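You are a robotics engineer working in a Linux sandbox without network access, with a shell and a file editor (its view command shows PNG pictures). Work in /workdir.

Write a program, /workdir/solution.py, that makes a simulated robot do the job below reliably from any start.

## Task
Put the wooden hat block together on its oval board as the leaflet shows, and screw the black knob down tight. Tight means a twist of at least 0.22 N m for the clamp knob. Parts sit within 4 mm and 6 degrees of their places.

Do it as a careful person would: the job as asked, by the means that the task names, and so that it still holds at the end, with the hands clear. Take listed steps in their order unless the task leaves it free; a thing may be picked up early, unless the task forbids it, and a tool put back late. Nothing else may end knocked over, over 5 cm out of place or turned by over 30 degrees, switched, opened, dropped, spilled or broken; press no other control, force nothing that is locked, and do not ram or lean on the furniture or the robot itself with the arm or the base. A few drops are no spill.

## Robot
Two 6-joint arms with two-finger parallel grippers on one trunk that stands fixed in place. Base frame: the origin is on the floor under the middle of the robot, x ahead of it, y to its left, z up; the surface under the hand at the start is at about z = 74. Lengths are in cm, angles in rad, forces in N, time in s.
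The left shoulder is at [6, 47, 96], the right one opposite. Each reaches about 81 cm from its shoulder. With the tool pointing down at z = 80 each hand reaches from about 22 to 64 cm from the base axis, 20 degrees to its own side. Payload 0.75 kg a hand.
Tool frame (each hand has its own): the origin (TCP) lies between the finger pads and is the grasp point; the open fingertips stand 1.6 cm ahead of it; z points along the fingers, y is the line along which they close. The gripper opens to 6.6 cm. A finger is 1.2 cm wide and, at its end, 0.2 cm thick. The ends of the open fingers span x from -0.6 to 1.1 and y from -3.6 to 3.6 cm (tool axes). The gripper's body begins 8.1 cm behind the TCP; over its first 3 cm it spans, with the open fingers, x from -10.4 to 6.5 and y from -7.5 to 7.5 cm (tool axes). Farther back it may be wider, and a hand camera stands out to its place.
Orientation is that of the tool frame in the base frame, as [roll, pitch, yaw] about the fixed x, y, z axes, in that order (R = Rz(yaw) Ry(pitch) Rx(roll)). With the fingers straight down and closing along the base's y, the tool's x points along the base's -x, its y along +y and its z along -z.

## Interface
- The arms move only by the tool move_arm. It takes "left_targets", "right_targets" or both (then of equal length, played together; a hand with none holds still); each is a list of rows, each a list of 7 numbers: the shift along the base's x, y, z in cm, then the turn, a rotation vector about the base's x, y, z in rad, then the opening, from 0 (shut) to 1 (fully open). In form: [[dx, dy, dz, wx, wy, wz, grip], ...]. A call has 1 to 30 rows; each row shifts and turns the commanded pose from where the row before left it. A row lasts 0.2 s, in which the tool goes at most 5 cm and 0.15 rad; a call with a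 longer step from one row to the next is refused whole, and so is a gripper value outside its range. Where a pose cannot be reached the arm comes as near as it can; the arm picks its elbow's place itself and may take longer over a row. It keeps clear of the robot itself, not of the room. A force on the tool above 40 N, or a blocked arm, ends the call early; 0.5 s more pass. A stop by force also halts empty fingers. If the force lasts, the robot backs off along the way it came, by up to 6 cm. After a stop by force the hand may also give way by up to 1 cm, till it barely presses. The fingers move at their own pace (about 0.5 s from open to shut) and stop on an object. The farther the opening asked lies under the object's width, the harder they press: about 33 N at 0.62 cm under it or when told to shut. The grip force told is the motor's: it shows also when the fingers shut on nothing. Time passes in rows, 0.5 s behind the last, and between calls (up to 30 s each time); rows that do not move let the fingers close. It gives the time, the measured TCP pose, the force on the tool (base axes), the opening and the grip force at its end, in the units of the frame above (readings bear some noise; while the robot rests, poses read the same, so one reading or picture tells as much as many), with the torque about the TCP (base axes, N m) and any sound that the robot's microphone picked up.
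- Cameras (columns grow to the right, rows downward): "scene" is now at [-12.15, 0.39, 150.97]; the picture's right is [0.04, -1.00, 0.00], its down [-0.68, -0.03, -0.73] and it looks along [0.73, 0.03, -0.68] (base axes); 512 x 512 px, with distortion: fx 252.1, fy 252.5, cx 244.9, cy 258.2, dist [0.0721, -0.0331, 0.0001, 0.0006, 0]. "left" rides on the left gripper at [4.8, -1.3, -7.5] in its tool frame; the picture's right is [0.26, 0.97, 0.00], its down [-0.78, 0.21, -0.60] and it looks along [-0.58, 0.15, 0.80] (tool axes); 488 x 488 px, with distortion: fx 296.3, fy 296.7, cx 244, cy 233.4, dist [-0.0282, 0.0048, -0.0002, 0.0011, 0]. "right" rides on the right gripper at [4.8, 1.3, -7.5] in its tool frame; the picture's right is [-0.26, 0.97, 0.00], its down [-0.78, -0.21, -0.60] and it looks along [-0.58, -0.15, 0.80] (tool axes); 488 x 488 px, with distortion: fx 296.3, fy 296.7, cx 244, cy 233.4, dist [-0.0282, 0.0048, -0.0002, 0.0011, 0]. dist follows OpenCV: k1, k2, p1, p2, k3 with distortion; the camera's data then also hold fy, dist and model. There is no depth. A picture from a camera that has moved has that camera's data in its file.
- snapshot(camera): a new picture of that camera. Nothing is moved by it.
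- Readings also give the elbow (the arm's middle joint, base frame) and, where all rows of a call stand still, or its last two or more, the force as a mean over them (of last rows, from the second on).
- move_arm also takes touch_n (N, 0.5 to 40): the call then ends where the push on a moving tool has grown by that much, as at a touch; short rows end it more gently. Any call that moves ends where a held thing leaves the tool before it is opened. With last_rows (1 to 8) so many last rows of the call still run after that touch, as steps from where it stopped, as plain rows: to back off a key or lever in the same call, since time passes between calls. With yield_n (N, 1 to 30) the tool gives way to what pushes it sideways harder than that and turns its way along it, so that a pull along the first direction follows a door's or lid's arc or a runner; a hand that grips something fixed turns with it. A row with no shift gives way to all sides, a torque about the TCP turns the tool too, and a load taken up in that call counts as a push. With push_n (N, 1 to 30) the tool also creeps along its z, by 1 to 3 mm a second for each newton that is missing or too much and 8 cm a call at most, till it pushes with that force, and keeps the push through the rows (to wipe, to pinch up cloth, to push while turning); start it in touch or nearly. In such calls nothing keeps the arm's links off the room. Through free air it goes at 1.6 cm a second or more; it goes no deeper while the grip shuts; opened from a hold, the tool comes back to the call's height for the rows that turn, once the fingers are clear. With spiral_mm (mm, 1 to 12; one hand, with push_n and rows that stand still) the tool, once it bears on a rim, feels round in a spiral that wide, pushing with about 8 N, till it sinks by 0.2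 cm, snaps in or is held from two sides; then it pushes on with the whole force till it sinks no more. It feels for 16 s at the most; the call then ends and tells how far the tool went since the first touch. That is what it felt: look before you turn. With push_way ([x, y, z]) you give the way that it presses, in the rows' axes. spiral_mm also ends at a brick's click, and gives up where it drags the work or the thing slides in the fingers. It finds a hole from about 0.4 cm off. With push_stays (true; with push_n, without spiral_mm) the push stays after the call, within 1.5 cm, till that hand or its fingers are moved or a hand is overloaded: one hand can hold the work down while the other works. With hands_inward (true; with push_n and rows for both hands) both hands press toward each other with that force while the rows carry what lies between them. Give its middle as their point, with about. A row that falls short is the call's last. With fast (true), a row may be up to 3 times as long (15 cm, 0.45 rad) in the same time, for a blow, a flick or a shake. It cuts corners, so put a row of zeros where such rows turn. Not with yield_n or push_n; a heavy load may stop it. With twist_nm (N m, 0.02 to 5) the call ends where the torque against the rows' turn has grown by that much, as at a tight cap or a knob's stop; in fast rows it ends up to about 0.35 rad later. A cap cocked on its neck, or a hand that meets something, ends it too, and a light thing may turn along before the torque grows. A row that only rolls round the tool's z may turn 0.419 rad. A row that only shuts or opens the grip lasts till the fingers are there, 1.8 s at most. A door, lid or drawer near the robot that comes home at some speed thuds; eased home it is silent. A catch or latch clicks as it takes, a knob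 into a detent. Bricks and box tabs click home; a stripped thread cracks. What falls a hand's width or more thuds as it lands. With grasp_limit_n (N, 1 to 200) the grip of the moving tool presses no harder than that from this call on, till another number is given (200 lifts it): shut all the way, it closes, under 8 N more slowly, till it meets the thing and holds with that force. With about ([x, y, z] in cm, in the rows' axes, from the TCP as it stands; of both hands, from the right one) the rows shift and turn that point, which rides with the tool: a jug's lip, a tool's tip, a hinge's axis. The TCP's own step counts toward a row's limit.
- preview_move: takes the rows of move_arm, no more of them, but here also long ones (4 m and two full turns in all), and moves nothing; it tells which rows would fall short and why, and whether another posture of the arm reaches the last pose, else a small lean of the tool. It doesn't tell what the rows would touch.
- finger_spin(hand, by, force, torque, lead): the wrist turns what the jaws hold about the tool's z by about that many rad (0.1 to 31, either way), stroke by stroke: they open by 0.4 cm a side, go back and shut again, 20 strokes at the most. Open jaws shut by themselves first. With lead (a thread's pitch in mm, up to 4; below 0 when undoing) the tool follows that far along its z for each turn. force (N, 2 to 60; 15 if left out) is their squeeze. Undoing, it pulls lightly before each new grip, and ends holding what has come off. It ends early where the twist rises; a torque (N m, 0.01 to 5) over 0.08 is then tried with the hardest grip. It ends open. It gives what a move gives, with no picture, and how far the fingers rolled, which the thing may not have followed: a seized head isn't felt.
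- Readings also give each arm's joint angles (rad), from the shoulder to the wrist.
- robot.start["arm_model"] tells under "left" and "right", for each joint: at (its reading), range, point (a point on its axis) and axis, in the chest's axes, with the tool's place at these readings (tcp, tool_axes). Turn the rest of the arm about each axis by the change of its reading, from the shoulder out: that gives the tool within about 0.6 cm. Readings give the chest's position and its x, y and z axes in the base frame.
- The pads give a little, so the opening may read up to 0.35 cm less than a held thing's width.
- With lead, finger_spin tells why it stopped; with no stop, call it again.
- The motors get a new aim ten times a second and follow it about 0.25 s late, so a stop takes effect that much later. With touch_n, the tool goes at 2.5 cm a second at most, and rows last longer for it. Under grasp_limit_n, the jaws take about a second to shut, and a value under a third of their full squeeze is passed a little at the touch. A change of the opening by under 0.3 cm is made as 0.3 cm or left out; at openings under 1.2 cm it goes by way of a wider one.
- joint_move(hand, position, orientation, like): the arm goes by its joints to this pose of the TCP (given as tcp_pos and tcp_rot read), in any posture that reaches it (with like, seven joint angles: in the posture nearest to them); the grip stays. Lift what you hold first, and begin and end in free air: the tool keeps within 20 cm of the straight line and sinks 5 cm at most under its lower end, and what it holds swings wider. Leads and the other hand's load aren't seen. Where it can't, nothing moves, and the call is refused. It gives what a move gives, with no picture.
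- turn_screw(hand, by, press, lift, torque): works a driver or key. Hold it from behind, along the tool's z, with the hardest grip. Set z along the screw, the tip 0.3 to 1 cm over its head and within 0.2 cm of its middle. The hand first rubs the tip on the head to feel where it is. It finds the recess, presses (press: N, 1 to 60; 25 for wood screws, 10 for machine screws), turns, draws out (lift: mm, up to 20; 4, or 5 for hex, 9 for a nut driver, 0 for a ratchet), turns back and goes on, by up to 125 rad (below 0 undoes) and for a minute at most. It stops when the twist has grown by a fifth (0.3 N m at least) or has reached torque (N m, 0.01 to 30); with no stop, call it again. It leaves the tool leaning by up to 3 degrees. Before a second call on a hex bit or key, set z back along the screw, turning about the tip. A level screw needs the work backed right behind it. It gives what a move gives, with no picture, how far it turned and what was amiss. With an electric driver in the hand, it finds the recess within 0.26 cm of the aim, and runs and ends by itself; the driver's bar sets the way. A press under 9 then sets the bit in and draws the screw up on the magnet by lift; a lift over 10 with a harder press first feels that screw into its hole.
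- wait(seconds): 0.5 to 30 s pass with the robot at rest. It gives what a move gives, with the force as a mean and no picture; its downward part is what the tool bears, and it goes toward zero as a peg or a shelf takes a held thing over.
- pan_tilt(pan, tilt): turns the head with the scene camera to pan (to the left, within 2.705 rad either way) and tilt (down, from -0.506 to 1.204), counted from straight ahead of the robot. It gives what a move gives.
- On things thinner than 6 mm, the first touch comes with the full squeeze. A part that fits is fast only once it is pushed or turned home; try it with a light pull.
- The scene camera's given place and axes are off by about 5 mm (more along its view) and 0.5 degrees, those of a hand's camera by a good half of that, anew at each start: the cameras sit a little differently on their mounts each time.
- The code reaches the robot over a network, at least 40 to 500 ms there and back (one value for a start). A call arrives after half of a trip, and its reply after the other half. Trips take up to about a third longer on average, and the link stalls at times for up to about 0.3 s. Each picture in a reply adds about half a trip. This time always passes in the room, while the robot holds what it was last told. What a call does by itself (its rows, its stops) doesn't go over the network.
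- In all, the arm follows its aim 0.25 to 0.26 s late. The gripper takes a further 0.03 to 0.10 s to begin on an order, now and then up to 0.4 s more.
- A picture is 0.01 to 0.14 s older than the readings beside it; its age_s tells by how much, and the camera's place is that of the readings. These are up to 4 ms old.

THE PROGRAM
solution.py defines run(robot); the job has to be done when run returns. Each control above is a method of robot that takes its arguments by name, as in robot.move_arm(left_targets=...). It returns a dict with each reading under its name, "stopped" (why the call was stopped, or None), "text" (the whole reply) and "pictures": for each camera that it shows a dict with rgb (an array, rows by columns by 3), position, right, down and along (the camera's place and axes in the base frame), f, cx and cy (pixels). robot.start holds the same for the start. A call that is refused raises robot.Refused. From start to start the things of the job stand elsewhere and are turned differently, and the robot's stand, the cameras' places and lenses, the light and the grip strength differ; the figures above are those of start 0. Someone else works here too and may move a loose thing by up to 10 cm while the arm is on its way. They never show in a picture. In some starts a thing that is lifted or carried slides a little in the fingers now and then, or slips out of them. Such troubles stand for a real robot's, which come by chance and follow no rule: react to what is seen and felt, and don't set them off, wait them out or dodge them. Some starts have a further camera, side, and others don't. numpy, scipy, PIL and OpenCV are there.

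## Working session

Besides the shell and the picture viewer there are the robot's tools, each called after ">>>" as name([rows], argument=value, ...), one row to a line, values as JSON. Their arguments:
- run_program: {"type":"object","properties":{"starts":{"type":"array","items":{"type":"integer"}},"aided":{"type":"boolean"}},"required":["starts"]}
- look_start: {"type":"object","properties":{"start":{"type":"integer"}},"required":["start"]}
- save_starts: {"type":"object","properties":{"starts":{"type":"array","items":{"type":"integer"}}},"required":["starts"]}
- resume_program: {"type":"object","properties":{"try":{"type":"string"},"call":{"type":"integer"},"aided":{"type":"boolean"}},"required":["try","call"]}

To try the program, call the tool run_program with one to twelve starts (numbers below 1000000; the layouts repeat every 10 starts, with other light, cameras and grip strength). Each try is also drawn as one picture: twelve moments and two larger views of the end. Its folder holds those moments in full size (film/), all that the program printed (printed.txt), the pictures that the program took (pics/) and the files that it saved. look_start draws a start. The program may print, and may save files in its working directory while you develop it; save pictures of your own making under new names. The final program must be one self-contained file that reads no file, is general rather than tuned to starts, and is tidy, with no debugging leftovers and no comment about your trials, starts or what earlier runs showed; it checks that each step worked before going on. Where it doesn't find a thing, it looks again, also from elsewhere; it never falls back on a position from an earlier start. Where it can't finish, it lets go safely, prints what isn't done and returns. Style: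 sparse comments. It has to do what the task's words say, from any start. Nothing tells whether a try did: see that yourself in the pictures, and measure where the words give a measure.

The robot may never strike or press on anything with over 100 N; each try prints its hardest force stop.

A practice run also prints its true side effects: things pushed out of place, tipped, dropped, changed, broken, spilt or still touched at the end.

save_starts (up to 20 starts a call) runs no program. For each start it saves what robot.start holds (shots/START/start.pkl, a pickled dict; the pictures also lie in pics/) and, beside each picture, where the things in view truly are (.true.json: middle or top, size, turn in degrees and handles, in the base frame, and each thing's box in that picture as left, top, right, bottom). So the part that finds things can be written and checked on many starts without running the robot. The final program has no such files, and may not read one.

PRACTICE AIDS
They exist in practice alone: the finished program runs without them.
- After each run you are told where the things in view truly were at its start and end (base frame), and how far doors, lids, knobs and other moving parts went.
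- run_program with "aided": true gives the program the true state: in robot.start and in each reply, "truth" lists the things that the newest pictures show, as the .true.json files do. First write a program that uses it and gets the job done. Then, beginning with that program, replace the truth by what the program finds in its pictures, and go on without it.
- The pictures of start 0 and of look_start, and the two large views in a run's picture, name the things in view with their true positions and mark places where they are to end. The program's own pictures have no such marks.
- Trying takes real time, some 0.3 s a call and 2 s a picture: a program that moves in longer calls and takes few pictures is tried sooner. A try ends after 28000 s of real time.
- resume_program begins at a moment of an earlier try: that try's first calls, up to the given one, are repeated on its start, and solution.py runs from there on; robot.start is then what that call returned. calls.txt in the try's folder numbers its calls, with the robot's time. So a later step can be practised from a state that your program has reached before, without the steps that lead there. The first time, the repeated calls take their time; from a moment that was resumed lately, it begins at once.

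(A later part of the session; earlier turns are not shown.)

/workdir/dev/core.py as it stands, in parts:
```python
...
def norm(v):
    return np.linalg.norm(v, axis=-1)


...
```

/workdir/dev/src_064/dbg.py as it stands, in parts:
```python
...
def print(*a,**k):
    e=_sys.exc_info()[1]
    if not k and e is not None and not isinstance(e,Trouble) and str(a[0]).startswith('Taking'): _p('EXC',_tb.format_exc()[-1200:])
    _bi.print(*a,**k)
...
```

View /workdir/runs/064_start49/film.png

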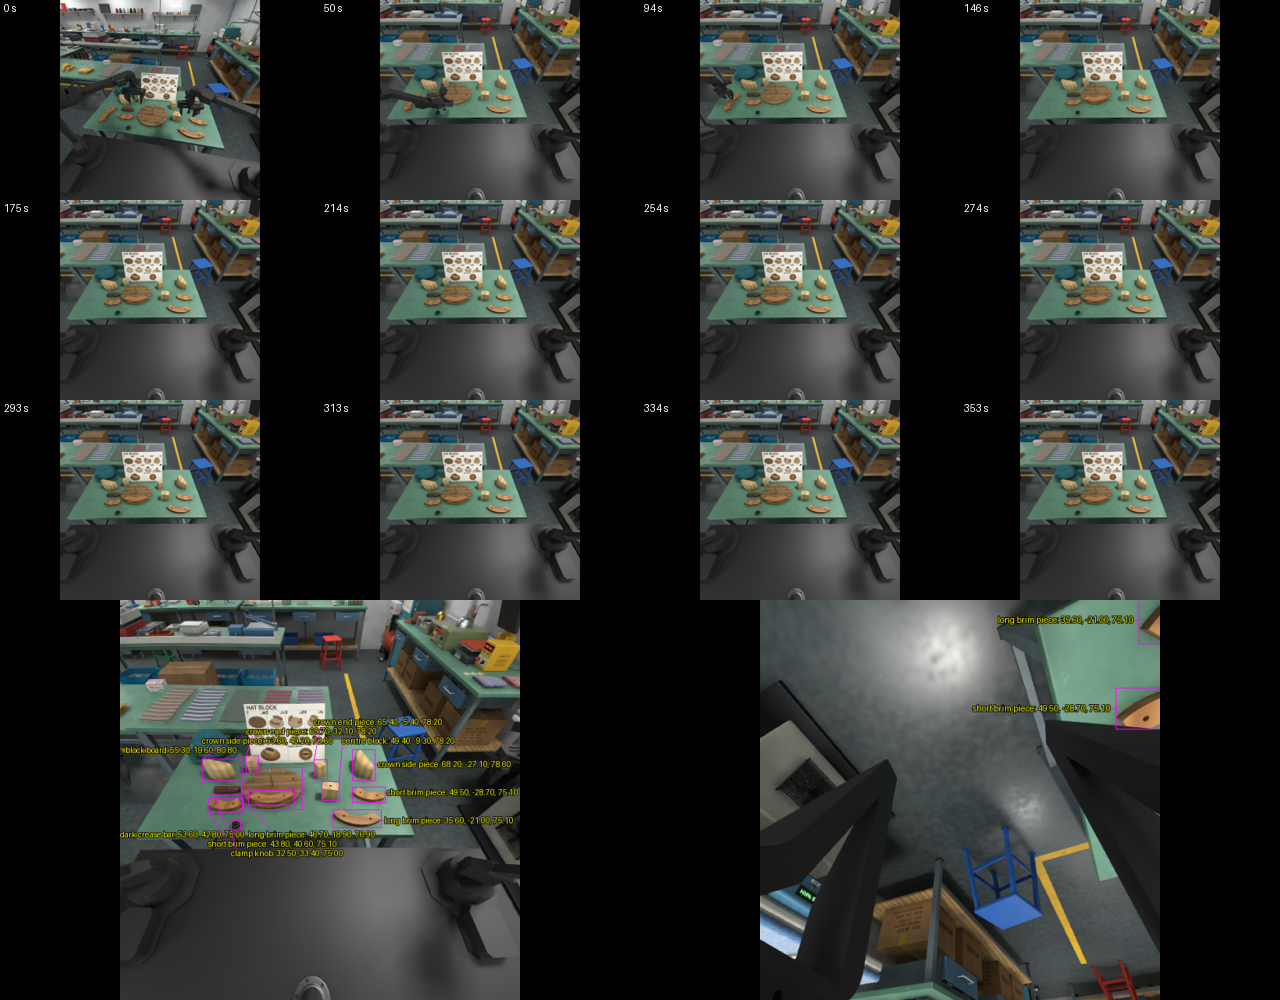

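```bash
cd /workdir/dev; cat > judge.py <<'EOF'
"""judge.py < lines 'start: x y yaw | kind x y z yaw; ...'"""
import sys, numpy as np
SEAT=dict(long=((0,8.78),76.9),short=((10.65,0),76.9),side=((0,5.2),80.4),end=((6.55,0),80.0),centre=((0,0),80.0),bar=((0,0),85.2),knob=((0,0),87.2))
for line in sys.stdin:
    if not line.strip(): continue
    name,rest=line.split(':'); b,parts=rest.split('|'); bx,by,ba=map(float,b.split()); a=np.radians(ba)
    R=np.array([[np.cos(a),np.sin(a)],[-np.sin(a),np.cos(a)]]); worst=[]
    for p in parts.split(';'):
        k,x,y,z,yaw=p.split(); d=np.abs(R@[float(x)-bx,float(y)-by]); (s,h)=SEAT[k]
        worst.append((np.linalg.norm([*(d-s),float(z)-h]),0 if k=='knob' else abs((float(yaw)-ba+90)%180-90),k))
    m=max(worst); print(name,'worst %.2f cm (%s), %.0f deg, %d parts listed'%(m[0],m[2],max(w[1] for w in worst),len(worst)))
EOF
python judge.py <<'EOF'
52: 42.1 6.5 -177 | long 41.6 15.3 76.9 -177; long 42.6 -2.3 76.9 4; short 52.8 7.2 76.9 3; short 31.4 5.9 76.9 -177; side 41.9 11.8 80.4 -177; side 42.2 1.3 80.4 3; end 48.7 6.7 80 3; end 35.5 6.3 80 -177; bar 42.2 6.6 85.2 2; knob 42.1 6.5 87.2 0
54: 44.8 0.6 -91 | long 53.6 0.5 76.9 89; long 36.0 0.8 76.9 -91; short 45.0 11.3 76.9 89; short 44.7 -10.0 76.9 -91; side 39.6 0.6 80.4 -90; side 50.1 0.6 80.4 90; end 44.8 7.2 80 89; end 44.8 -6.0 80 -90; centre 44.8 0.5 80 -90; bar 44.9 0.5 85.2 89; knob 44.8 0.6 87.2 0
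40: 46.6 10.0 170 | long 48.1 18.6 76.9 170; long 45.1 1.3 76.9 -10; short 36.1 11.8 76.9 170; short 57.2 8.2 76.9 -10; side 47.4 15.2 80.4 171; side 45.7 4.8 80.4 -10; end 53.1 8.7 80 -9; end 40.1 11.0 80 170; bar 46.7 10.0 85.2 170; knob 46.6 10.0 87.2 0
51: 45.2 -0.4 -90 | long 36.4 -0.3 76.9 -90; long 53.8 -0.5 76.9 90; short 45.2 10.3 76.9 90; short 45.0 -11.1 76.9 -90; side 39.9 -0.3 80.4 -91; side 50.1 -0.5 80.4 90; end 45.0 6.1 80 89; end 44.9 -7.1 80 -91; bar 45.1 -0.4 85.2 -91; knob 45.2 -0.4 87.2 0
42: 42.2 6.5 -177 | long 41.7 15.3 76.9 -177; long 42.6 -2.3 76.9 3; short 52.9 7.0 76.9 3; short 31.5 5.9 76.9 -177; side 42.1 11.7 80.4 -179; side 42.3 1.3 80.4 2; end 48.9 6.7 80 1; end 35.5 6.2 80 -178; centre 42.1 6.5 80 -178; bar 42.2 6.5 85.2 2; knob 42.2 6.5 87.2 0
43: 48.0 5.5 -92 | long 56.7 5.2 76.9 88; long 39.2 5.9 76.9 -92; short 48.4 16.2 76.9 88; short 47.5 -5.1 76.9 -92; side 53.2 5.6 80.4 89; side 42.8 5.9 80.4 -93; end 48.2 12.2 80 88; end 47.6 -0.9 80 -93; bar 48.0 5.4 85.2 89; knob 48.0 5.5 87.2 0
44: 45.4 -0.2 -90 | long 36.6 -0.1 76.9 -90; long 54.0 -0.2 76.9 90; short 45.3 10.5 76.9 89; short 45.3 -10.9 76.9 -90; side 40.1 0.0 80.4 -91; side 50.4 -0.2 80.4 90; end 45.2 6.4 80 89; end 45.3 -6.8 80 -90; bar 45.4 -0.3 85.2 -91; knob 45.4 -0.2 87.2 0
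45: 49.4 6.6 -88 | long 58.2 7.0 76.9 92; long 40.6 6.3 76.9 -88; short 49.0 17.3 76.9 92; short 49.8 -4.0 76.9 -88; side 44.2 6.5 80.4 -88; side 54.6 7.0 80.4 93; end 49.7 0.2 80 -87; end 49.0 13.2 80 92; centre 49.4 6.7 80 94; bar 49.4 6.7 85.2 92; knob 49.4 6.6 87.2 0
46: 44.5 7.6 -91 | long 53.2 7.5 76.9 89; long 35.7 7.7 76.9 -91; short 44.7 18.2 76.9 89; short 44.2 -3.1 76.9 -91; side 49.7 7.6 80.4 89; side 39.2 7.6 80.4 -91; end 44.5 14.2 80 90; end 44.2 1.0 80 -91; centre 44.5 7.7 80 -90; bar 44.4 7.6 85.2 89; knob 44.5 7.6 87.2 0
57: 48.0 -3.2 177 | long 48.6 5.6 76.9 177; long 47.6 -12.0 76.9 -3; short 37.4 -2.7 76.9 177; short 58.7 -3.7 76.9 -3; side 47.7 -8.4 80.4 -3; side 48.4 2.0 80.4 177; end 41.4 -2.8 80 177; end 54.6 -3.5 80 -3; bar 48.1 -3.3 85.2 177; knob 48.0 -3.2 87.2 0
48: 42.3 15.1 -91 | long 51.1 15.0 76.9 89; long 33.5 15.3 76.9 -91; short 42.2 4.4 76.9 -91; short 42.5 25.9 76.9 89; side 47.6 15.2 80.4 90; side 37.1 15.3 80.4 -91; end 42.5 21.8 80 89; end 42.5 8.6 80 -90; centre 42.4 15.1 80 -91; bar 42.3 15.1 85.2 -91; knob 42.3 15.1 87.2 0
EOF
cd ../runs; echo; grep -l "board has been moved\|board is not where" */printed.txt; ls -d */ | wc -l; cd ../dev; sed -n 1,655p src/4_job.py
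```

```text
52 worst 0.17 cm (side), 1 deg, 10 parts listed
54 worst 0.14 cm (bar), 1 deg, 11 parts listed
40 worst 0.17 cm (end), 1 deg, 10 parts listed
51 worst 0.34 cm (end), 1 deg, 10 parts listed
42 worst 0.21 cm (end), 2 deg, 11 parts listed
43 worst 0.28 cm (side), 1 deg, 10 parts listed
44 worst 0.22 cm (side), 1 deg, 10 parts listed
45 worst 0.22 cm (side), 2 deg, 11 parts listed
46 worst 0.19 cm (end), 1 deg, 11 parts listed
57 worst 0.14 cm (long), 0 deg, 10 parts listed
48 worst 0.32 cm (end), 1 deg, 11 parts listed

027_start1/printed.txt
027_start2/printed.txt
027_start3/printed.txt
027_start4/printed.txt
027_start5/printed.txt
027_start6/printed.txt
027_start8/printed.txt
031_start3/printed.txt
036_start29/printed.txt
060_start32/printed.txt
064_start49/printed.txt
126


# ---------------------------------------------------------------- finding things

FIXED = [1e-3] * 3 + [1e-4] * 3
MOUNT = [0.3, 0.3, 0.4] + [0.005] * 3
FREE = np.array([0.2, 0.2, 0.2, 0.03, 0.03, 0.03])
SETTLING = np.array([0.2, 0.2, 0.15, 0.01, 0.01, 0.025])
SEATED = np.array([0.15, 0.15, 0.02, 0.001, 0.001, 0.015])
FLAT = np.array([1, 1, 0, 0, 0, 1])
KNOB = "knob 1"
# Kept clear while the arms are not yet calibrated.
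ROOM_OF_ROD = Shape().convex(level(circle(12), 0), level(circle(12), ROD_TOP))
# Kept free round a fallen part when others are put aside.
ELBOW_ROOM = Shape().convex(level(circle(17), TABLE), level(circle(17), TABLE + 0.3))

# Ways to lie once fallen over: the axis of the fall and its angle in quarter turns.
FALLS = dict(side=((0, -1), (0, 1)), end=((1, -1), (1, 1), (0, 1), (0, -1)), centre=((0, 1), (1, 1)),
             knob=((0, 0.41), (0, 2)))


def attitudes(kind):
    """Every way that a part may stand or lie on a level top, in steps of its turn."""
    span, steps = TURNS[kind]
    fallen = [about(2, np.arange(24) * np.pi / 12) @ about(axis, quarters * np.pi / 2)
              for axis, quarters in FALLS.get(kind, ())]
    return np.vstack([about(2, np.arange(steps) * span / steps), *fallen])


class Watcher:
    """Keeps the belief up with the readings and the pictures."""

    def __init__(self, robot):
        self.robot, self.reply = robot, robot.start
        self.belief, self.gains, self.mounts, self.edge = Belief(), {}, {}, None
        self.seated, self.dropped, self.refuted, self.last_seen, self.checked = {}, set(), [], {}, True
        self.scene, self.scene_before, self.hunted, self.calibrated = None, None, set(), set()
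        self.arms = {hand: Arm(self, hand) for hand in HANDS}
        self.lenses = {hand: Shot(robot.start["pictures"][hand], hand, self.gains) for hand in HANDS}
        for hand in HANDS:
            self.belief.add_arm(hand, backward(hand, self.reading(hand)))
            self.mounts[hand] = inv(self.reading(hand)) @ self.lenses[hand].given
            tool = self.belief.pose(hand)
            self.belief.put(hand + " camera", tool @ self.mounts[hand], MOUNT, hand)
            for finger in ("finger", "thumb"):
                self.belief.put(f"{finger} {hand}", tool, [0.005] * 3 + [3e-4] * 3, hand)
        self.belief.put("head", np.eye(4), FIXED)
        self.belief.put("scene camera", np.eye(4), [0.4, 0.4, 0.7] + [0.008] * 3, "head")
        self.take(robot.start)
        for hand in HANDS:
            self.sight_fingers(self.lenses[hand], hand)

    def reading(self, hand):
        turn = Rotation.from_euler("xyz", self.reply[hand + "_tcp_rot"])
        return frame(turn.as_matrix(), self.reply[hand + "_tcp_pos"])

    def take(self, reply):
        self.reply = reply
        for hand, arm in self.arms.items():
            self.belief.moved(hand, backward(hand, self.reading(hand)), arm.load)
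            for finger, sign in (("finger", 1), ("thumb", -1)):
                self.belief.local[f"{finger} {hand}"] = frame(p=(0, sign * arm.width / 2, 0))

    def call(self, control, **arguments):
        self.take(getattr(self.robot, control)(**arguments))
        return self.reply

    def look(self, camera):
        shot = Shot(self.robot.snapshot(camera=camera)["pictures"][camera], camera, self.gains)
        if camera in HANDS:
            self.belief.moved(camera, backward(camera, shot.given @ inv(self.mounts[camera])), self.arms[camera].load)
        else:
            self.belief.local["head"] = shot.given
        return shot

    # ------------------------------------------------------------ what is known

    def lost(self):
        return [name for name in PARTS if name not in self.belief.local]

    def loose(self):
        return [name for name in PARTS if name in self.belief.local and name not in self.seated]

    def lose(self, name):
        self.last_seen[name] = self.belief.pose(name)[:2, 3]
        self.belief.forget(name)
        self.seated.pop(name, None)
        self.hunted.discard(name)

    def free_seats(self, kind):
        taken = [k for name, k in self.seated.items() if kind_of(name) == kind]
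        return [k for k in range(len(seats_of(kind))) if k not in taken]

    def seat_pose(self, kind, k):
        return self.belief.pose("board") @ seats_of(kind)[k]

    def miss(self, name, k):
        """How far a part is from a seat, in the seat's axes."""
        return gap(inv(self.seat_pose(kind_of(name), k)) @ self.belief.pose(name), np.eye(4))

    def nearest_seat(self, name):
        return min(self.free_seats(kind_of(name)), key=lambda k: norm(self.miss(name, k)))

    def in_place(self, name):
        miss = self.miss(name, self.seated[name])
        if name == KNOB:
            return norm(miss[:2]) < 0.4 and miss[2] < 1.1 and norm(miss[3:5]) < 0.1
        askew = norm(miss[3:]) > (0.06 if kind_of(name) == "bar" else 0.085)
        return norm(miss[:3]) < 0.35 and not askew and not self.cramps(name)

    def cramps(self, name):
        """Whether a part is an end of the crown that stands too far in for the centre block to pass."""
        inward = -self.miss(name, self.seated[name])[0]
        return kind_of(name) == "end" and "centre 1" not in self.seated and inward > 0.22

    def on_table(self, xy, margin):
        return np.all(xy @ self.edge[:, :2].T + self.edge[:, 2] < -margin, -1)

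    def roomy(self, kind, poses, terrain, margin, from_edge=3):
        """Whether a part at each of these poses has the bare table under it and so much room round it."""
        footprints = apply(poses, SHAPES[kind].skin[::3])[..., :2]
        return self.on_table(footprints, from_edge).all(-1) & (terrain.height(footprints, margin).max(-1) < TABLE + 0.1)

    def terrain(self, *without, built=False):
        """What stands in the way now, or with the room that the building will need."""
        things = [(SHAPES[kind_of(name)], self.belief.pose(name)) for name in bodies(self.belief)
                  if name not in without and self.belief.carrier[name] not in HANDS]
        if len(self.calibrated) < 2 and "board" in self.belief.local:
            things.append((ROOM_OF_ROD, self.belief.pose("board")))
        if built:
            things += [(SHAPES[kind], self.seat_pose(kind, k)) for kind in PAIRS for k in (0, 1)]
            things += [(ELBOW_ROOM, frame(p=self.belief.pose(name)[:3, 3] * (1, 1, 0)))
                       for name in self.dropped.intersection(self.loose()).difference(without)]
        return Terrain(things)

    # ------------------------------------------------------------ within one picture

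    def observe(self, shot, names, widest=10.0):
        """Updates the belief by those of the things that show where expected. Gives them, and those amiss."""
        names, amiss = [name for name in names if name in self.belief.local], set()
        while names:
            belief, shares = fit(self.belief, shot, names, widest)
            poor = [name for name, (share, count) in shares.items() if share < (0.55 if count > 25 else 0.4)]
            if not poor:
                self.belief = belief
                return {name for name, (_, count) in shares.items() if count > 15}, amiss
            worst = min(poor, key=lambda name: shares[name][0])
            names.remove(worst)
            if shares[worst][1] > 25:
                amiss.add(worst)
        return set(), amiss

    def trials(self, shot, name, poses, sigma, carrier=None):
        """Fits a thing from each of several poses. Gives (merit, belief) of those that hold, best first."""
        results = []
        for pose in poses:
            belief = copy.deepcopy(self.belief)
            belief.put(name, pose, sigma, carrier)
            belief, shares = fit(belief, shot, [name, *self.seated] if name == "board" else [name], 8)
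            count = sum(count for _, count in shares.values())
            share = sum(share * count for share, count in shares.values()) / max(count, 1)
            if share > 0.6 and count > 15:
                colour = looks_right(belief, shot, name)
                if colour > 0.45:
                    results.append((share + colour, belief))
        return sorted(results, key=lambda result: -result[0])

    def candidates(self, shot, name, count, at=None, radius=None):
        """Poses that a thing may have by its colour, anywhere on the table or near a point."""
        step = 1.5 if name in ("board", "leaflet", "hat") and at is None else 0.8
        spots = grid((15, -90), (100, 90), step) if at is None else disc(at, radius, step)
        spots = spots[self.on_table(spots, -8 if name == "hat" else 0)]
        return search(self.belief, shot, name, spots, count) if len(spots) else []

    def landings(self, name, shots, at, radius, count):
        """Likely poses of rest of a part near a point, on the table or on other things, by these pictures."""
        shape, terrain, spots = SHAPES[kind_of(name)], self.terrain(name), disc(at, radius, 0.9)
        spots, maps, likely = spots[self.on_table(spots, 0)], [], 0
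        if not len(spots):
            return []
        for shot in shots:
            back = inv(self.belief.pose(shot.camera))
            fresh = 0.15 + 0.85 * changes(shot, self.scene_before) if shot is self.scene else 0.55
            colours = colour_map(self.belief, shot, kind_of(name), name, norm(apply(back, np.r_[at[:2], TABLE])), fresh)
            P = np.array([np.c_[spots, terrain.height(spots, margin) + shape.core[2] / 2 + 0.7] for margin in (0, 3)])
            likely += sample(cv2.blur(colours[..., 0], (5, 5)), shot.pixels(apply(back, P)), 0).max(0)
            maps.append((shot, colours, back))
        spots, R = spots[np.argsort(-likely)[:250]], attitudes(kind_of(name))
        poses = terrain.bear(shape, np.tile(R, (len(spots), 1, 1)), np.repeat(spots, len(R), 0))
        scores = np.prod([0.15 + appearance(shot, colours, shape, back @ poses) for shot, colours, back in maps], 0)
        return distinct(poses, scores, count, 1.3, 0.3)

    def find_table(self, shot):
        spots = grid((10, -100), (96, 100), 1.0)
        uv = shot.pixels(apply(inv(self.belief.pose(shot.camera)), level(spots, TABLE)))
        green = np.uint8(sample(likeness(shot.image, "table"), uv[:, None], 0).reshape(201, -1) > 0.7)
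        green = cv2.morphologyEx(green, cv2.MORPH_OPEN, np.ones((4, 4)))
        labels = (cv2.connectedComponents(cv2.dilate(green, np.ones((19, 7))))[1] * green).ravel()
        if green.sum() < 1500:
            raise Trouble("the table is not in sight")
        self.edge = ConvexHull(spots[labels == np.bincount(labels[labels > 0]).argmax()]).equations

    def find_board(self, shot):
        """Finds the board roughly; one that has been moved is taken to be turned only a little."""
        poses, known = self.candidates(shot, "board", 4), "board" in self.belief.local
        if known:
            R = self.belief.pose("board")[:3, :3]
            poses = [frame(about(2, turn) @ R, pose[:3, 3]) for pose in poses[:2] for turn in np.linspace(-0.6, 0.6, 9)]
        found = self.trials(shot, "board", poses, RESTING)
        if not found:
            raise Trouble("the board is not in sight")
        self.belief, self.checked = found[0][1], not known
        self.belief.loosen("board", RESTING * (0.3, 0.3, 0, 0, 0, 2))

    def sight_board(self, shot, doubt):
        """Finds the board exactly by its rim and pins, when its turn may be off by so much."""
        believed = self.belief.pose("board")
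        poses = [frame(about(2, turn) @ believed[:3, :3], pose[:3, 3])
                 for pose in self.candidates(shot, "board", 1, believed[:3, 3], 6)
                 for turn in grid([-doubt], [doubt], 0.08)[:, 0]]
        found = self.trials(shot, "board", poses, RESTING * (1, 1, 1, 1, 1, 0.3))
        if not found or found[0][0] < 1.5 - 0.02 * len(self.seated):
            return False
        self.belief.sighted("board", shot.camera, inv(found[0][1].pose(shot.camera)) @ found[0][1].pose("board"))
        return "board" in self.observe(shot, ["board", *self.seated])[0]

    def sight_fingers(self, shot, hand):
        """Finds how a hand's camera sits, from the fingers in its picture."""
        results = []
        for d in ((0, 0, 0), *np.eye(3) * 0.4, *np.eye(3) * -0.4):
            belief = copy.deepcopy(self.belief)
            belief.put(shot.camera, belief.pose(hand) @ shifted(self.mounts[hand], d), MOUNT, hand)
            belief, shares = fit(belief, shot, [f"finger {hand}", f"thumb {hand}"], 14)
            results.append((sum(share for share, _ in shares.values()), belief))
        self.belief = max(results, key=lambda result: result[0])[1]

    def gather(self, shot):
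        """Finds lost parts that stand on the table, the surest first."""
        names, offers = [name for name in self.lost() if name not in self.dropped], []
        terrain = self.terrain("leaflet", "hat")
        for kind, name in {kind_of(name): name for name in names}.items():
            for pose in self.candidates(shot, name, 8):
                refuted = any(kind == other and norm(pose[:2, 3] - xy) < 3 for other, xy in self.refuted)
                if not refuted and terrain.sunk(apply(pose, SHAPES[kind].skin)) < 0.2:
                    offers += [(kind, merit - looks_right(belief, shot, name), belief.pose(name))
                               for merit, belief in self.trials(shot, name, [pose], RESTING)]
        while offers and names:
            scored = []
            for kind, share, pose in offers:
                for name in [name for name in names if kind_of(name) == kind][:1]:
                    self.belief.put(name, pose, RESTING)
                    scored.append((share * looks_right(self.belief, shot, name), name, pose))
                    self.belief.forget(name)
            score, name, pose = max(scored, key=lambda offer: offer[0], default=(0, None, None))
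            if score < 0.42:
                break
            self.belief.put(name, pose, RESTING)
            names.remove(name)

    def inspect(self, shot, name):
        """Finds a loose part exactly in a hand's picture, where it is believed or near there."""
        pose, fallen = self.belief.pose(name), name in self.dropped
< truncated lines 287-418 >
... RESTING * 0.5)
                if not found or looks_right(found[0][1], shot, name) < 0.55:
                    self.lose(name)
                else:
                    self.belief.put(name, found[0][1].pose(name), RESTING * 0.5)
        self.gather(shot)

    def viewpoints(self, hand, target, distances):
        """Clear tool poses from which the hand's camera sees a point beyond the fingers, with their costs."""
        ways = np.meshgrid(np.arange(24) * np.pi / 12, np.arange(-0.3, 0.75, 0.15), distances)
        azimuth, lean, distance = np.reshape(ways, (3, -1))
        R, mount = about(2, azimuth) @ about(1, -lean) @ DOWN, self.mounts[hand]
        sight = unit(mount[:3, :3] @ (0, -0.25, 1))
        T = frame(R, target - (R @ sight) * distance[:, None] - R @ mount[:3, 3])
        cost = strain(self.belief.solve(hand, T)) + (lean - 0.2) ** 2 + 0.05 * np.abs(distance - distances[0])
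        clear = np.isfinite(cost) & (headroom(self.terrain(), hand, T, OPEN, 3) < -3)
        return T[clear], cost[clear]

    def views(self, target, distances, focus=None):
        """Pictures of a point by either hand, the nearer one first, from where a part in focus shows well."""
        for hand in sorted(HANDS, key=lambda hand: norm(self.arms[hand].pose()[:3, 3] - target)):
            arm, (T, cost) = self.arms[hand], self.viewpoints(hand, target, distances)
            if len(T):
                cost += 0.3 * norm(arm.solve(T) - arm.aim) + 0.3 * self.chance.random(len(T))
                if focus in self.belief.local:
                    T, cost = (values[np.argsort(cost)[:90:3]] for values in (T, cost))
                    cost -= [8 * in_view(self.belief.posed(hand, q), self.lenses[hand], focus) for q in arm.solve(T)]
                self.work_with(hand).opening = OPEN
                arm.travel(T[cost.argmin()])
                yield self.look(hand)

    def overviews(self, focus=None):
        """Pictures in which the board has been found."""
        for shot in self.views(self.belief.pose("board")[:3, 3] + 5 * UP, [27, 22, 32], focus):
            self.belief.loosen("board", RESTING * 0.1)
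            if "board" in self.observe(shot, ["board", *self.seated])[0] or self.sight_board(shot, 0.4):
                yield shot

    def circle_board(self, arm):
        """Learns an arm's offsets from pictures of the board in unlike postures."""
        used, good = [], 0
        while good < 4 and len(used) < good + 3:
            T, cost = self.viewpoints(arm.hand, self.belief.pose("board")[:3, 3], [30, 26, 36])
            if not len(T):
                break
            q = arm.solve(T)
            novelty = np.min([norm((q - old) * (1, 1, 1, 2, 1.5, 0.6)) for old in used], 0) if used else 0
            used.append(q[np.argmin(cost - 1.5 * novelty + 0.3 * self.chance.random(len(T)))])
            arm.travel(arm.pose(used[-1]))
            shot = self.look(arm.hand)
            if good == 0:
                self.sight_fingers(shot, arm.hand)
            good += self.sight_board(shot, 1.5 if self.belief.spread("board")[5] > 0.2 else 0.24)
        if good < 3:
            raise Trouble(f"the {arm.hand} hand's camera does not see the board")

    def calibrate(self, hand):
        """Calibrates an arm, and keeps the result only if the board has stood still meanwhile."""
        arm = self.work_with(hand)
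        before = copy.deepcopy(self.belief)
        try:
            self.circle_board(arm)
            self.park()
            if fit(before.posed(hand, arm.q), self.look("scene"), ["board"], 1)[1].get("board", [0])[0] < 0.65:
                raise Trouble("the board has been moved")
        except Trouble:
            self.belief = before.posed(hand, arm.q)
            raise
        self.calibrated.add(hand)

    def hunt(self, name):
        """Looks for a lost part by the hands' cameras: where the head's suggests, in its seats, and all round."""
        self.hunted.add(name)
        self.dropped.add(name)
        last = self.last_seen.get(name, self.belief.pose("board")[:2, 3])
        for guess in self.landings(name, [self.scene], last, 22 if name in self.last_seen else 70, 1):
            self.belief.put(name, guess, FREE)
            try:
                for shot in self.views(apply(guess, SHAPES[kind_of(name)].core), [27, 22, 32], name):
                    if self.spot(shot, name, guess[:2, 3]):
                        return
            except Trouble:
                self.belief.forget(name)
                raise
            self.belief.forget(name)
        for shot in self.overviews():
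            for k in self.free_seats(kind_of(name))[:2]:
                if self.gauge(shot, name, k, 0.75):
                    self.seated[name], self.checked = k, False
                    self.dropped.discard(name)
                    return
        spots = grid((33, -60), (69, 60), 20)
        spots = np.r_[[last], spots[self.on_table(spots, 0)]]
        for at in spots[np.argsort(norm(spots - last))]:
            for shot in itertools.islice(self.views(np.r_[at, TABLE + 2], [30, 25, 36]), 1):
                if self.spot(shot, name, at):
                    return
        raise Trouble(f"a {title(name)} is nowhere to be seen")


# ---------------------------------------------------------------- planning

Plan = collections.namedtuple("Plan", "cost hand grasp stop", defaults=(np.inf, None, None, None))


def shortlist(costs):
    """A few of each hand's cheapest grasps."""
    return [Plan(cost[i], hand, i) for hand, cost in zip(HANDS, costs)
            for i in np.argsort(cost)[:12:2] if np.isfinite(cost[i])]


class Planner(Scout):
    """Chooses parts, hands, grasps and stops on the way."""

    def __init__(self, robot):
        super().__init__(robot)
        self.shunted = collections.Counter()

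    def takes(self, name, terrain, pose=None):
        """The cost, for either hand, of each grasp of a part where it stands, or at another pose."""
        G, widths, own, _ = GRASPS[kind_of(name)]
        poses = (self.belief.pose(name) if pose is None else pose) @ G
        costs = np.array([own + rate(self.belief, terrain, hand, poses, widths + 1.6, 2.5) for hand in HANDS])
        stretch = ramp(np.array([self.belief.solve(hand, poses)[:, 2] for hand in HANDS]) - CRANK, 0.7, 0.35)
        return costs + 4 * (kind_of(name) in HEAVY) * stretch ** 2

    def gives(self, kind, k, terrain):
        """The cost, for either hand, of each grasp of a part at its seat."""
        G, widths, own, square = GRASPS[kind]
        costs = np.full((2, len(G)), np.inf)
        for cost, hand in zip(costs, HANDS):
            cost[square] = own[square] + rate(self.belief, terrain, hand, self.seat_pose(kind, k) @ G[square],
                                              widths[square] + 0.7, ENTRY[kind] + 3, LET_GO[kind])
        return costs

    def by_stop(self, name, k, takes, gives, terrain, margin=2.5, held=None, attitude=np.eye(3)):
        """The best plan that puts a part on the table in one grasp, to go on to its seat in another."""
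        kind, here = kind_of(name), self.belief.pose(name)[:3, 3]
        G, spots = GRASPS[kind][0], level(grid((26, -70), (70, 70), 3.0), TABLE - (SHAPES[kind].A @ attitude[2]).min())
        stops = frame((about(2, np.arange(12) * np.pi / 6) @ attitude)[:, None], spots).reshape(-1, 4, 4)
        stops = stops[self.roomy(kind, stops, terrain, margin)]
        if not (takes and gives and len(stops)):
            return Plan()
        if held is None:
            down = [way.cost + rate(self.belief, terrain, way.hand, stops @ G[way.grasp], OPEN, 6) for way in takes]
        else:
            down = [rate(self.belief, terrain, takes[0].hand, stops @ held, 0, 6, 1)]
        up = np.array([way.cost + rate(self.belief, terrain, way.hand, stops @ G[way.grasp], OPEN, 6) for way in gives])
        detour = norm(stops[:, :3, 3] - here) + norm(stops[:, :3, 3] - self.seat_pose(kind, k)[:3, 3])
        total = np.min(down, 0) + up.min(0).clip(max=np.inf if held is None else 20) + 0.02 * detour + 3
        j = total.argmin()
        return takes[np.argmin(down, 0)[j]]._replace(cost=total[j], stop=stops[j])

    def plan(self, name, k, aside=False):
        """The cheapest way to bring a part to a seat, or only aside to a roomy place."""
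        terrain = self.terrain(name)
        takes, gives = self.takes(name, terrain), self.gives(kind_of(name), k, terrain)
        if aside:
            return self.by_stop(name, k, shortlist(takes), shortlist(gives), self.terrain(built=True), 4)
        side, i = np.unravel_index(np.argmin(takes + gives), takes.shape)
        plans = [Plan((takes + gives)[side, i], HANDS[side], i)]
        if plans[0].cost > takes.min() + gives.min() + 5:
            plans.append(self.by_stop(name, k, shortlist(takes), shortlist(gives), terrain))
        if name in self.dropped and all(np.isinf(plan.cost) for plan in plans):
            plans.append(self.turn_about(name, k, takes, terrain))
        return min(plans, key=lambda plan: plan.cost)

    def turn_about(self, name, k, takes, terrain):
        """A plan that lays a fallen part down again, so turned that it can be stood up from there."""
        G, _, own, square = GRASPS[kind_of(name)]
        slanting = np.nonzero(square & (own < 1.1) & (np.abs(G[:, 2, 2] + np.sqrt(0.5)) < 0.01))[0]
        R = attitudes(kind_of(name))
        return self.by_stop(name, k, shortlist(takes), [Plan(0, hand, i) for hand in HANDS for i in slanting], terrain,
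                            attitude=R[np.argmax(R[:, 2] @ self.belief.pose(name)[2, :3])])

    def handiest(self, paths, terrain, opening, lift):
        """The hand and the tool path that suit best, if any does."""
        costs = np.array([rate(self.belief, terrain, hand, paths.reshape(-1, 4, 4), opening, lift) for hand in HANDS])
        costs = costs.reshape(2, *paths.shape[:2]).max(2)
        side, i = np.unravel_index(costs.argmin(), costs.shape)
        return (HANDS[side], paths[i]) if np.isfinite(costs.min()) else None

    def flick(self, kind, pose, terrain):
        """A stroke that stands a lying side piece up, or rolls the centre block onto a narrow face."""
        paths = []
        for rim, along in RIMS.get(kind, ()) if abs(pose[2, 1]) > 0.98 else ():
            edge, ahead = apply(pose, rim), unit(pose[:3, :3] @ along * (1, 1, 0))
            behind = shifted(pose, np.outer((-4, -7.5), ahead))
            if edge[2] > TABLE + 4 and self.roomy(kind, behind, terrain, 0.5, 2).all():
                way = edge - FLICK @ (ahead, UP) + self.chance.uniform(-0.2, 0.3) * ahead
                for y, lean in itertools.product((ahead, -ahead), np.linspace(-0.5, 0.5, 11)):
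                    R = rot(0.2 * np.cross(ahead, UP)) @ np.c_[np.cross(UP, y), y, -UP] @ about(1, lean)
                    paths.append(frame(R, way - R @ (PINCH + 0.3 * abs(lean) * UP)))
        return self.handiest(np.array(paths), terrain, 0, 1) if paths else None

    def drag(self, name, terrain):
        """A stroke that pulls a part by its top toward the nearest place where it can be taken or rolled."""
        kind, pose = kind_of(name), self.belief.pose(name)
        shape, moves = SHAPES[kind], level(disc(np.zeros(2), 30, 2.5), 0)
        moves = moves[np.argsort(norm(moves))[1:]]
        goals, R = shifted(levelled(shape, pose), moves), pointings(np.radians(np.arange(-30, 61, 5)))
        skin, own = apply(pose, shape.skin), Terrain([(shape, pose)])
        for move, goal in zip(*(values[self.roomy(kind, goals, terrain, 1)] for values in (moves, goals))):
            overlaps = terrain.shortfall(skin + np.linspace(0, 1, 12)[:, None, None] * move, np.zeros(len(skin)))
            if overlaps.max() < max(overlaps[0], 0) + 0.5 and self.workable(name, terrain, goal):
                for aside in (-0.7 * unit(move), 2 * pose[:3, 2], -2 * pose[:3, 2]):
                    top = apply(pose, shape.core) + aside
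                    top[2] = own.height(top) - 0.6
                    way = top + np.linspace(0, min(norm(move) + 2, 7), 8)[:, None] * unit(move)
                    stroke = self.handiest(frame(R[:, None], way - (R @ PINCH)[:, None]), terrain, 0, 1)
                    if stroke:
                        return stroke

    def workable(self, name, terrain, pose=None):
        """Whether a part can be taken or rolled where it is, or at another pose."""
        pose = self.belief.pose(name) if pose is None else pose
        return np.isfinite(self.takes(name, terrain, pose)).any() or bool(self.flick(kind_of(name), pose, terrain))

    def can_move(self, name):
        seat = self.free_seats(kind_of(name))[0]
        return self.shunted[name] < 3 and np.isfinite(self.plan(name, seat, aside=True).cost)

    def choose(self, kind):
        """The part to go on with, its seat (none if it can't be taken), and whether it only has to go aside."""
        loose = self.loose()
        names = [name for name in loose if kind_of(name) == kind]
        first = sorted(self.dropped.intersection(names))[:1] or names
        if kind in ("side", "end"):
            later, order = self.terrain(*loose, built=True), list(SEATS).index
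            for name in loose:
                hemmed = order(kind_of(name)) > order(kind) and np.isinf(self.takes(name, later)).all()
                if hemmed and self.can_move(name):
                    return name, 0, True
        costs = {(name, k): self.plan(name, k).cost for name in names for k in self.free_seats(kind)}

        def with_partner(pair):
            others = [min(cost, 50) for (name, k), cost in costs.items() if name != pair[0] and k != pair[1]]
            return costs[pair] + 1.001 * min(others, default=0)

        best = min((pair for pair in costs if pair[0] in first), key=with_partner)
        if np.isfinite(costs[best]):
            return *best, False
        name = best[0]
        for test in (self.workable, self.drag):
            if test(name, self.terrain(name)):
                break
            for other in loose:
                if other != name and test(name, self.terrain(name, other)) and self.can_move(other):
                    return other, 0, True
        return name, None, False


# ---------------------------------------------------------------- handling the parts

# Pieces go in a little clear of the brim; the crown's are then pressed out against it, to leave room within.
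CLEAR_OF_BRIM = dict(short=(0.08, 0), side=(0, 0.5), end=(-0.2, 0))
OUTWARD = dict(side=(0, -0.95, 0, 0, 0, 0), end=(0.55, 0, 0, 0, 0, 0))
# Tries at a seat: steps along it, steps away from the side that caught, and cant.
ATTEMPTS = {None: [(0, 0, 0), (0, 0, 0), (1, 0, 0), (-1, 0, 0), (0, 1, 0), (0, -1, 0)],
            "short": [(0, 0, 0), (0.5, 1, 0), (0, 0, 0), (0.5, -1, 0), (-1, 0, 0), (1, 0, 0)],
            "end": [(0, 0, 0), (0, 0, 1), (0, 1.3, 0), (0, -1.3, 0), (0, 0, -1), (0, 0, 0)]}
# Ways into a seat: height over the entry, shift across it, and cant.
```

```bash
cd /workdir/runs; python - <<'EOF'
import cv2,glob,numpy as np
ims=[]
for s in (52,54,40,51,42,43,44,45,46,57,48):
    fs=sorted(glob.glob(f'064_start{s}/pics/*_left.png')+glob.glob(f'064_start{s}/pics/*_right.png'),key=lambda f:int(f.split('/')[-1].split('_')[0]))
    im=cv2.imread(fs[-1]); im=cv2.resize(im[20:380,64:424],(320,320)); cv2.putText(im,str(s),(5,22),0,.8,(0,255,255),2); ims.append(im)
ims.append(ims[0]*0)
cv2.imwrite('/tmp/ends064.png',np.vstack([np.hstack(ims[i:i+4]) for i in (0,4,8)]))
EOF
cd ../dev; cat plansim.py; grep -n "ROD_TOP\|^BOARD\|^TABLE\|^SEATS\|^PINCH\|^HEAVY\|^PAIRS" -r src/1_base.py; sed -n '/^def strain/,/^def /p' src/1_base.py; grep -n "board" src/1_base.py; grep -h "board" ../runs/036_start29/log.txt | grep -i "found\|survey" | cut -c1-90 | head -5
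```

```text
import sys; sys.path.insert(0,'/workdir/dev')
from logv import *
def world(start,rng=None):
    st=pickle.load(open(f'/workdir/shots/{start}/start.pkl','rb'))
    class R: Refused=Exception
    R.start=st; job=Job(R); 
    things={}
    for s in (start,start+10,start+20):
        for f in glob.glob(f'/workdir/shots/{s}/pics/*.true.json'):
            d=json.load(open(f)); d=d['things'] if isinstance(d,dict) else d
            for t in d:
                if t['name'] in NAMES and s==start or t['name'] in NAMES and not any(k[0]==t['name'] and norm(np.subtract(k[1:],t['centre'][:2]))<4 for k in things):
                    if not any(k[0]==t['name'] and norm(np.subtract(k[1:],t['centre'][:2]))<4 for k in things): things[(t['name'],*t['centre'][:2])]=t
    cnt={}
    for kind,T in truth_poses(things.values()):
        cnt[kind]=cnt.get(kind,0)+1
        if kind=='board': T[2,3]=74.2
        job.belief.put(kind if kind in('board','leaflet') else f'{kind} {cnt[kind]}',T,RESTING)
    by=job.belief.pose('board')[1,3]
    job.belief.put('leaflet',shifted(job.belief.pose('leaflet'),(1.2,0,0)) if 'leaflet' in job.belief.local else frame(about(2,-np.pi/2),(81,by,74)),RESTING)
    job.belief.put('hat',frame(p=(81,by+43,74)),RESTING)
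    job.edge=np.array([(-1,0,24),(1,0,-90),(0,1,-66),(0,-1,-50.)])
    return job
def yaw(T): return np.degrees(np.arctan2(T[1,0],T[0,0]))
if __name__=='__main__':
  for start in map(int,sys.argv[1:]):
    job=world(start); B=job.belief.pose('board'); out=[]; t=time.time()
    for kind in SEATS:
        n=0
        while sum(kind_of(x)==kind for x in job.seated)<(2 if kind in PAIRS else 1):
            try: name,k=job.choose(kind)
            except Trouble:
                name=[x for x in PARTS if kind_of(x)==kind and x not in job.seated][0]; k=job.free_seats(kind)[0]
                T=job.belief.pose(name) if name in job.belief.local else np.eye(4)
                out.append('NONE %s (%.0f %.0f %.0f)'%(name,*T[:2,3],yaw(T))); job.belief.put(name,job.seat_pose(kind,k),FREE,'board'); job.seated[name]=k; continue
            c,h,i,stop=job.plan(name,k); G=GRASPS[kind][0][i]
            out.append('%s%s:%s%.1f/%d%s'%(kind[:2],name[-1],h[0],c,np.degrees(np.arccos(-G[2,2])),('x' if kind=='end' and abs(G[0,1])>.7 else '')+('' if stop is None else '>(%.0f %.0f)'%tuple(stop[:2,3]))))
            n+=1
            if stop is None or n>6: job.belief.put(name,job.seat_pose(kind,k),FREE,'board'); job.seated[name]=k
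            else: job.belief.put(name,stop,RESTING)
    print(start,'board (%.0f %.0f %.0f)'%(*B[:2,3],yaw(B)),' '.join(out),'%.0fs'%(time.time()-t),flush=True)
15:TABLE = 74.0
177:FEET, BOARD_TOP, PIN_TOP, ROD_TOP = 0.2, 1.6, 3.2, 13.3
192:    return shape.convex(level(circle(0.385), BOARD_TOP), level(circle(0.375), ROD_TOP - 0.08),
193:                        level(circle(0.29), ROD_TOP), tag=STEEL)
260:PINCH = np.array([0.38, 0.0, 1.5])
275:SEATS = dict(long=(0, -8.678, BOARD_TOP), short=(10.653, 0, BOARD_TOP), side=(0, -5.15, BOARD_TOP),
277:PAIRS = ("long", "short", "side", "end")
278:HEAVY = ("side", "end", "centre")
def strain(q, spare=1.0):
    """How awkward a posture is; infinite near a joint's end, a straight elbow or a straight wrist."""
    _, pitch, elbow, twist, wrist, roll = np.moveaxis(q, -1, 0)
    bend = elbow - CRANK
    fit = ((bend > 0.16 + 0.18 * spare) & (bend < 2.65) & (pitch < 1.2 - 0.04 * spare) & (pitch > -1.3)
           & (np.abs(twist) < 2.2 - 0.4 * spare) & (wrist > 0.2 + 0.15 * spare) & (wrist < 2.17 - 0.1 * spare)
           & (np.abs(roll) < 3.03 - 0.15 * spare))
    cost = ramp(bend, 0.7, 0.3) ** 2 + ramp(wrist, 0.7, 0.3) ** 2 + 0.3 * ramp(np.abs(roll), 2.3, 2.9)
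    return np.where(fit, cost + 0.2 * twist ** 2, np.inf)
1:"""Puts the wooden hat block together on its oval board and screws the clamp knob tight.
185:def board_shape():
270:    board=board_shape(), long=brim_shape(**BRIMS["long"]), short=brim_shape(**BRIMS["short"]), side=side_shape(),
274:# The leaflet's order, with each kind's place on the board; a pair's second place is half a turn on.
   8   13.8 survey leaflet(83.6 13.5 74.0 -88) hat(85.1 58.5 74.0 0) board(49.8 15.0 74.2 
  31   84.1 survey leaflet(83.6 13.5 74.0 -88) hat(85.1 58.5 74.0 0) board(50.4 15.0 74.2 
  57  146.9 survey leaflet(83.6 13.5 74.0 -88) hat(85.1 58.5 74.0 0) board(50.4 15.0 74.2 
  86  208.3 survey leaflet(83.6 13.5 74.0 -88) hat(85.1 58.5 74.0 0) board(50.4 15.0 74.2 
 112  259.4 survey leaflet(83.6 13.5 74.0 -88) hat(85.1 58.5 74.0 0) board(50.4 15.0 74.2 
```

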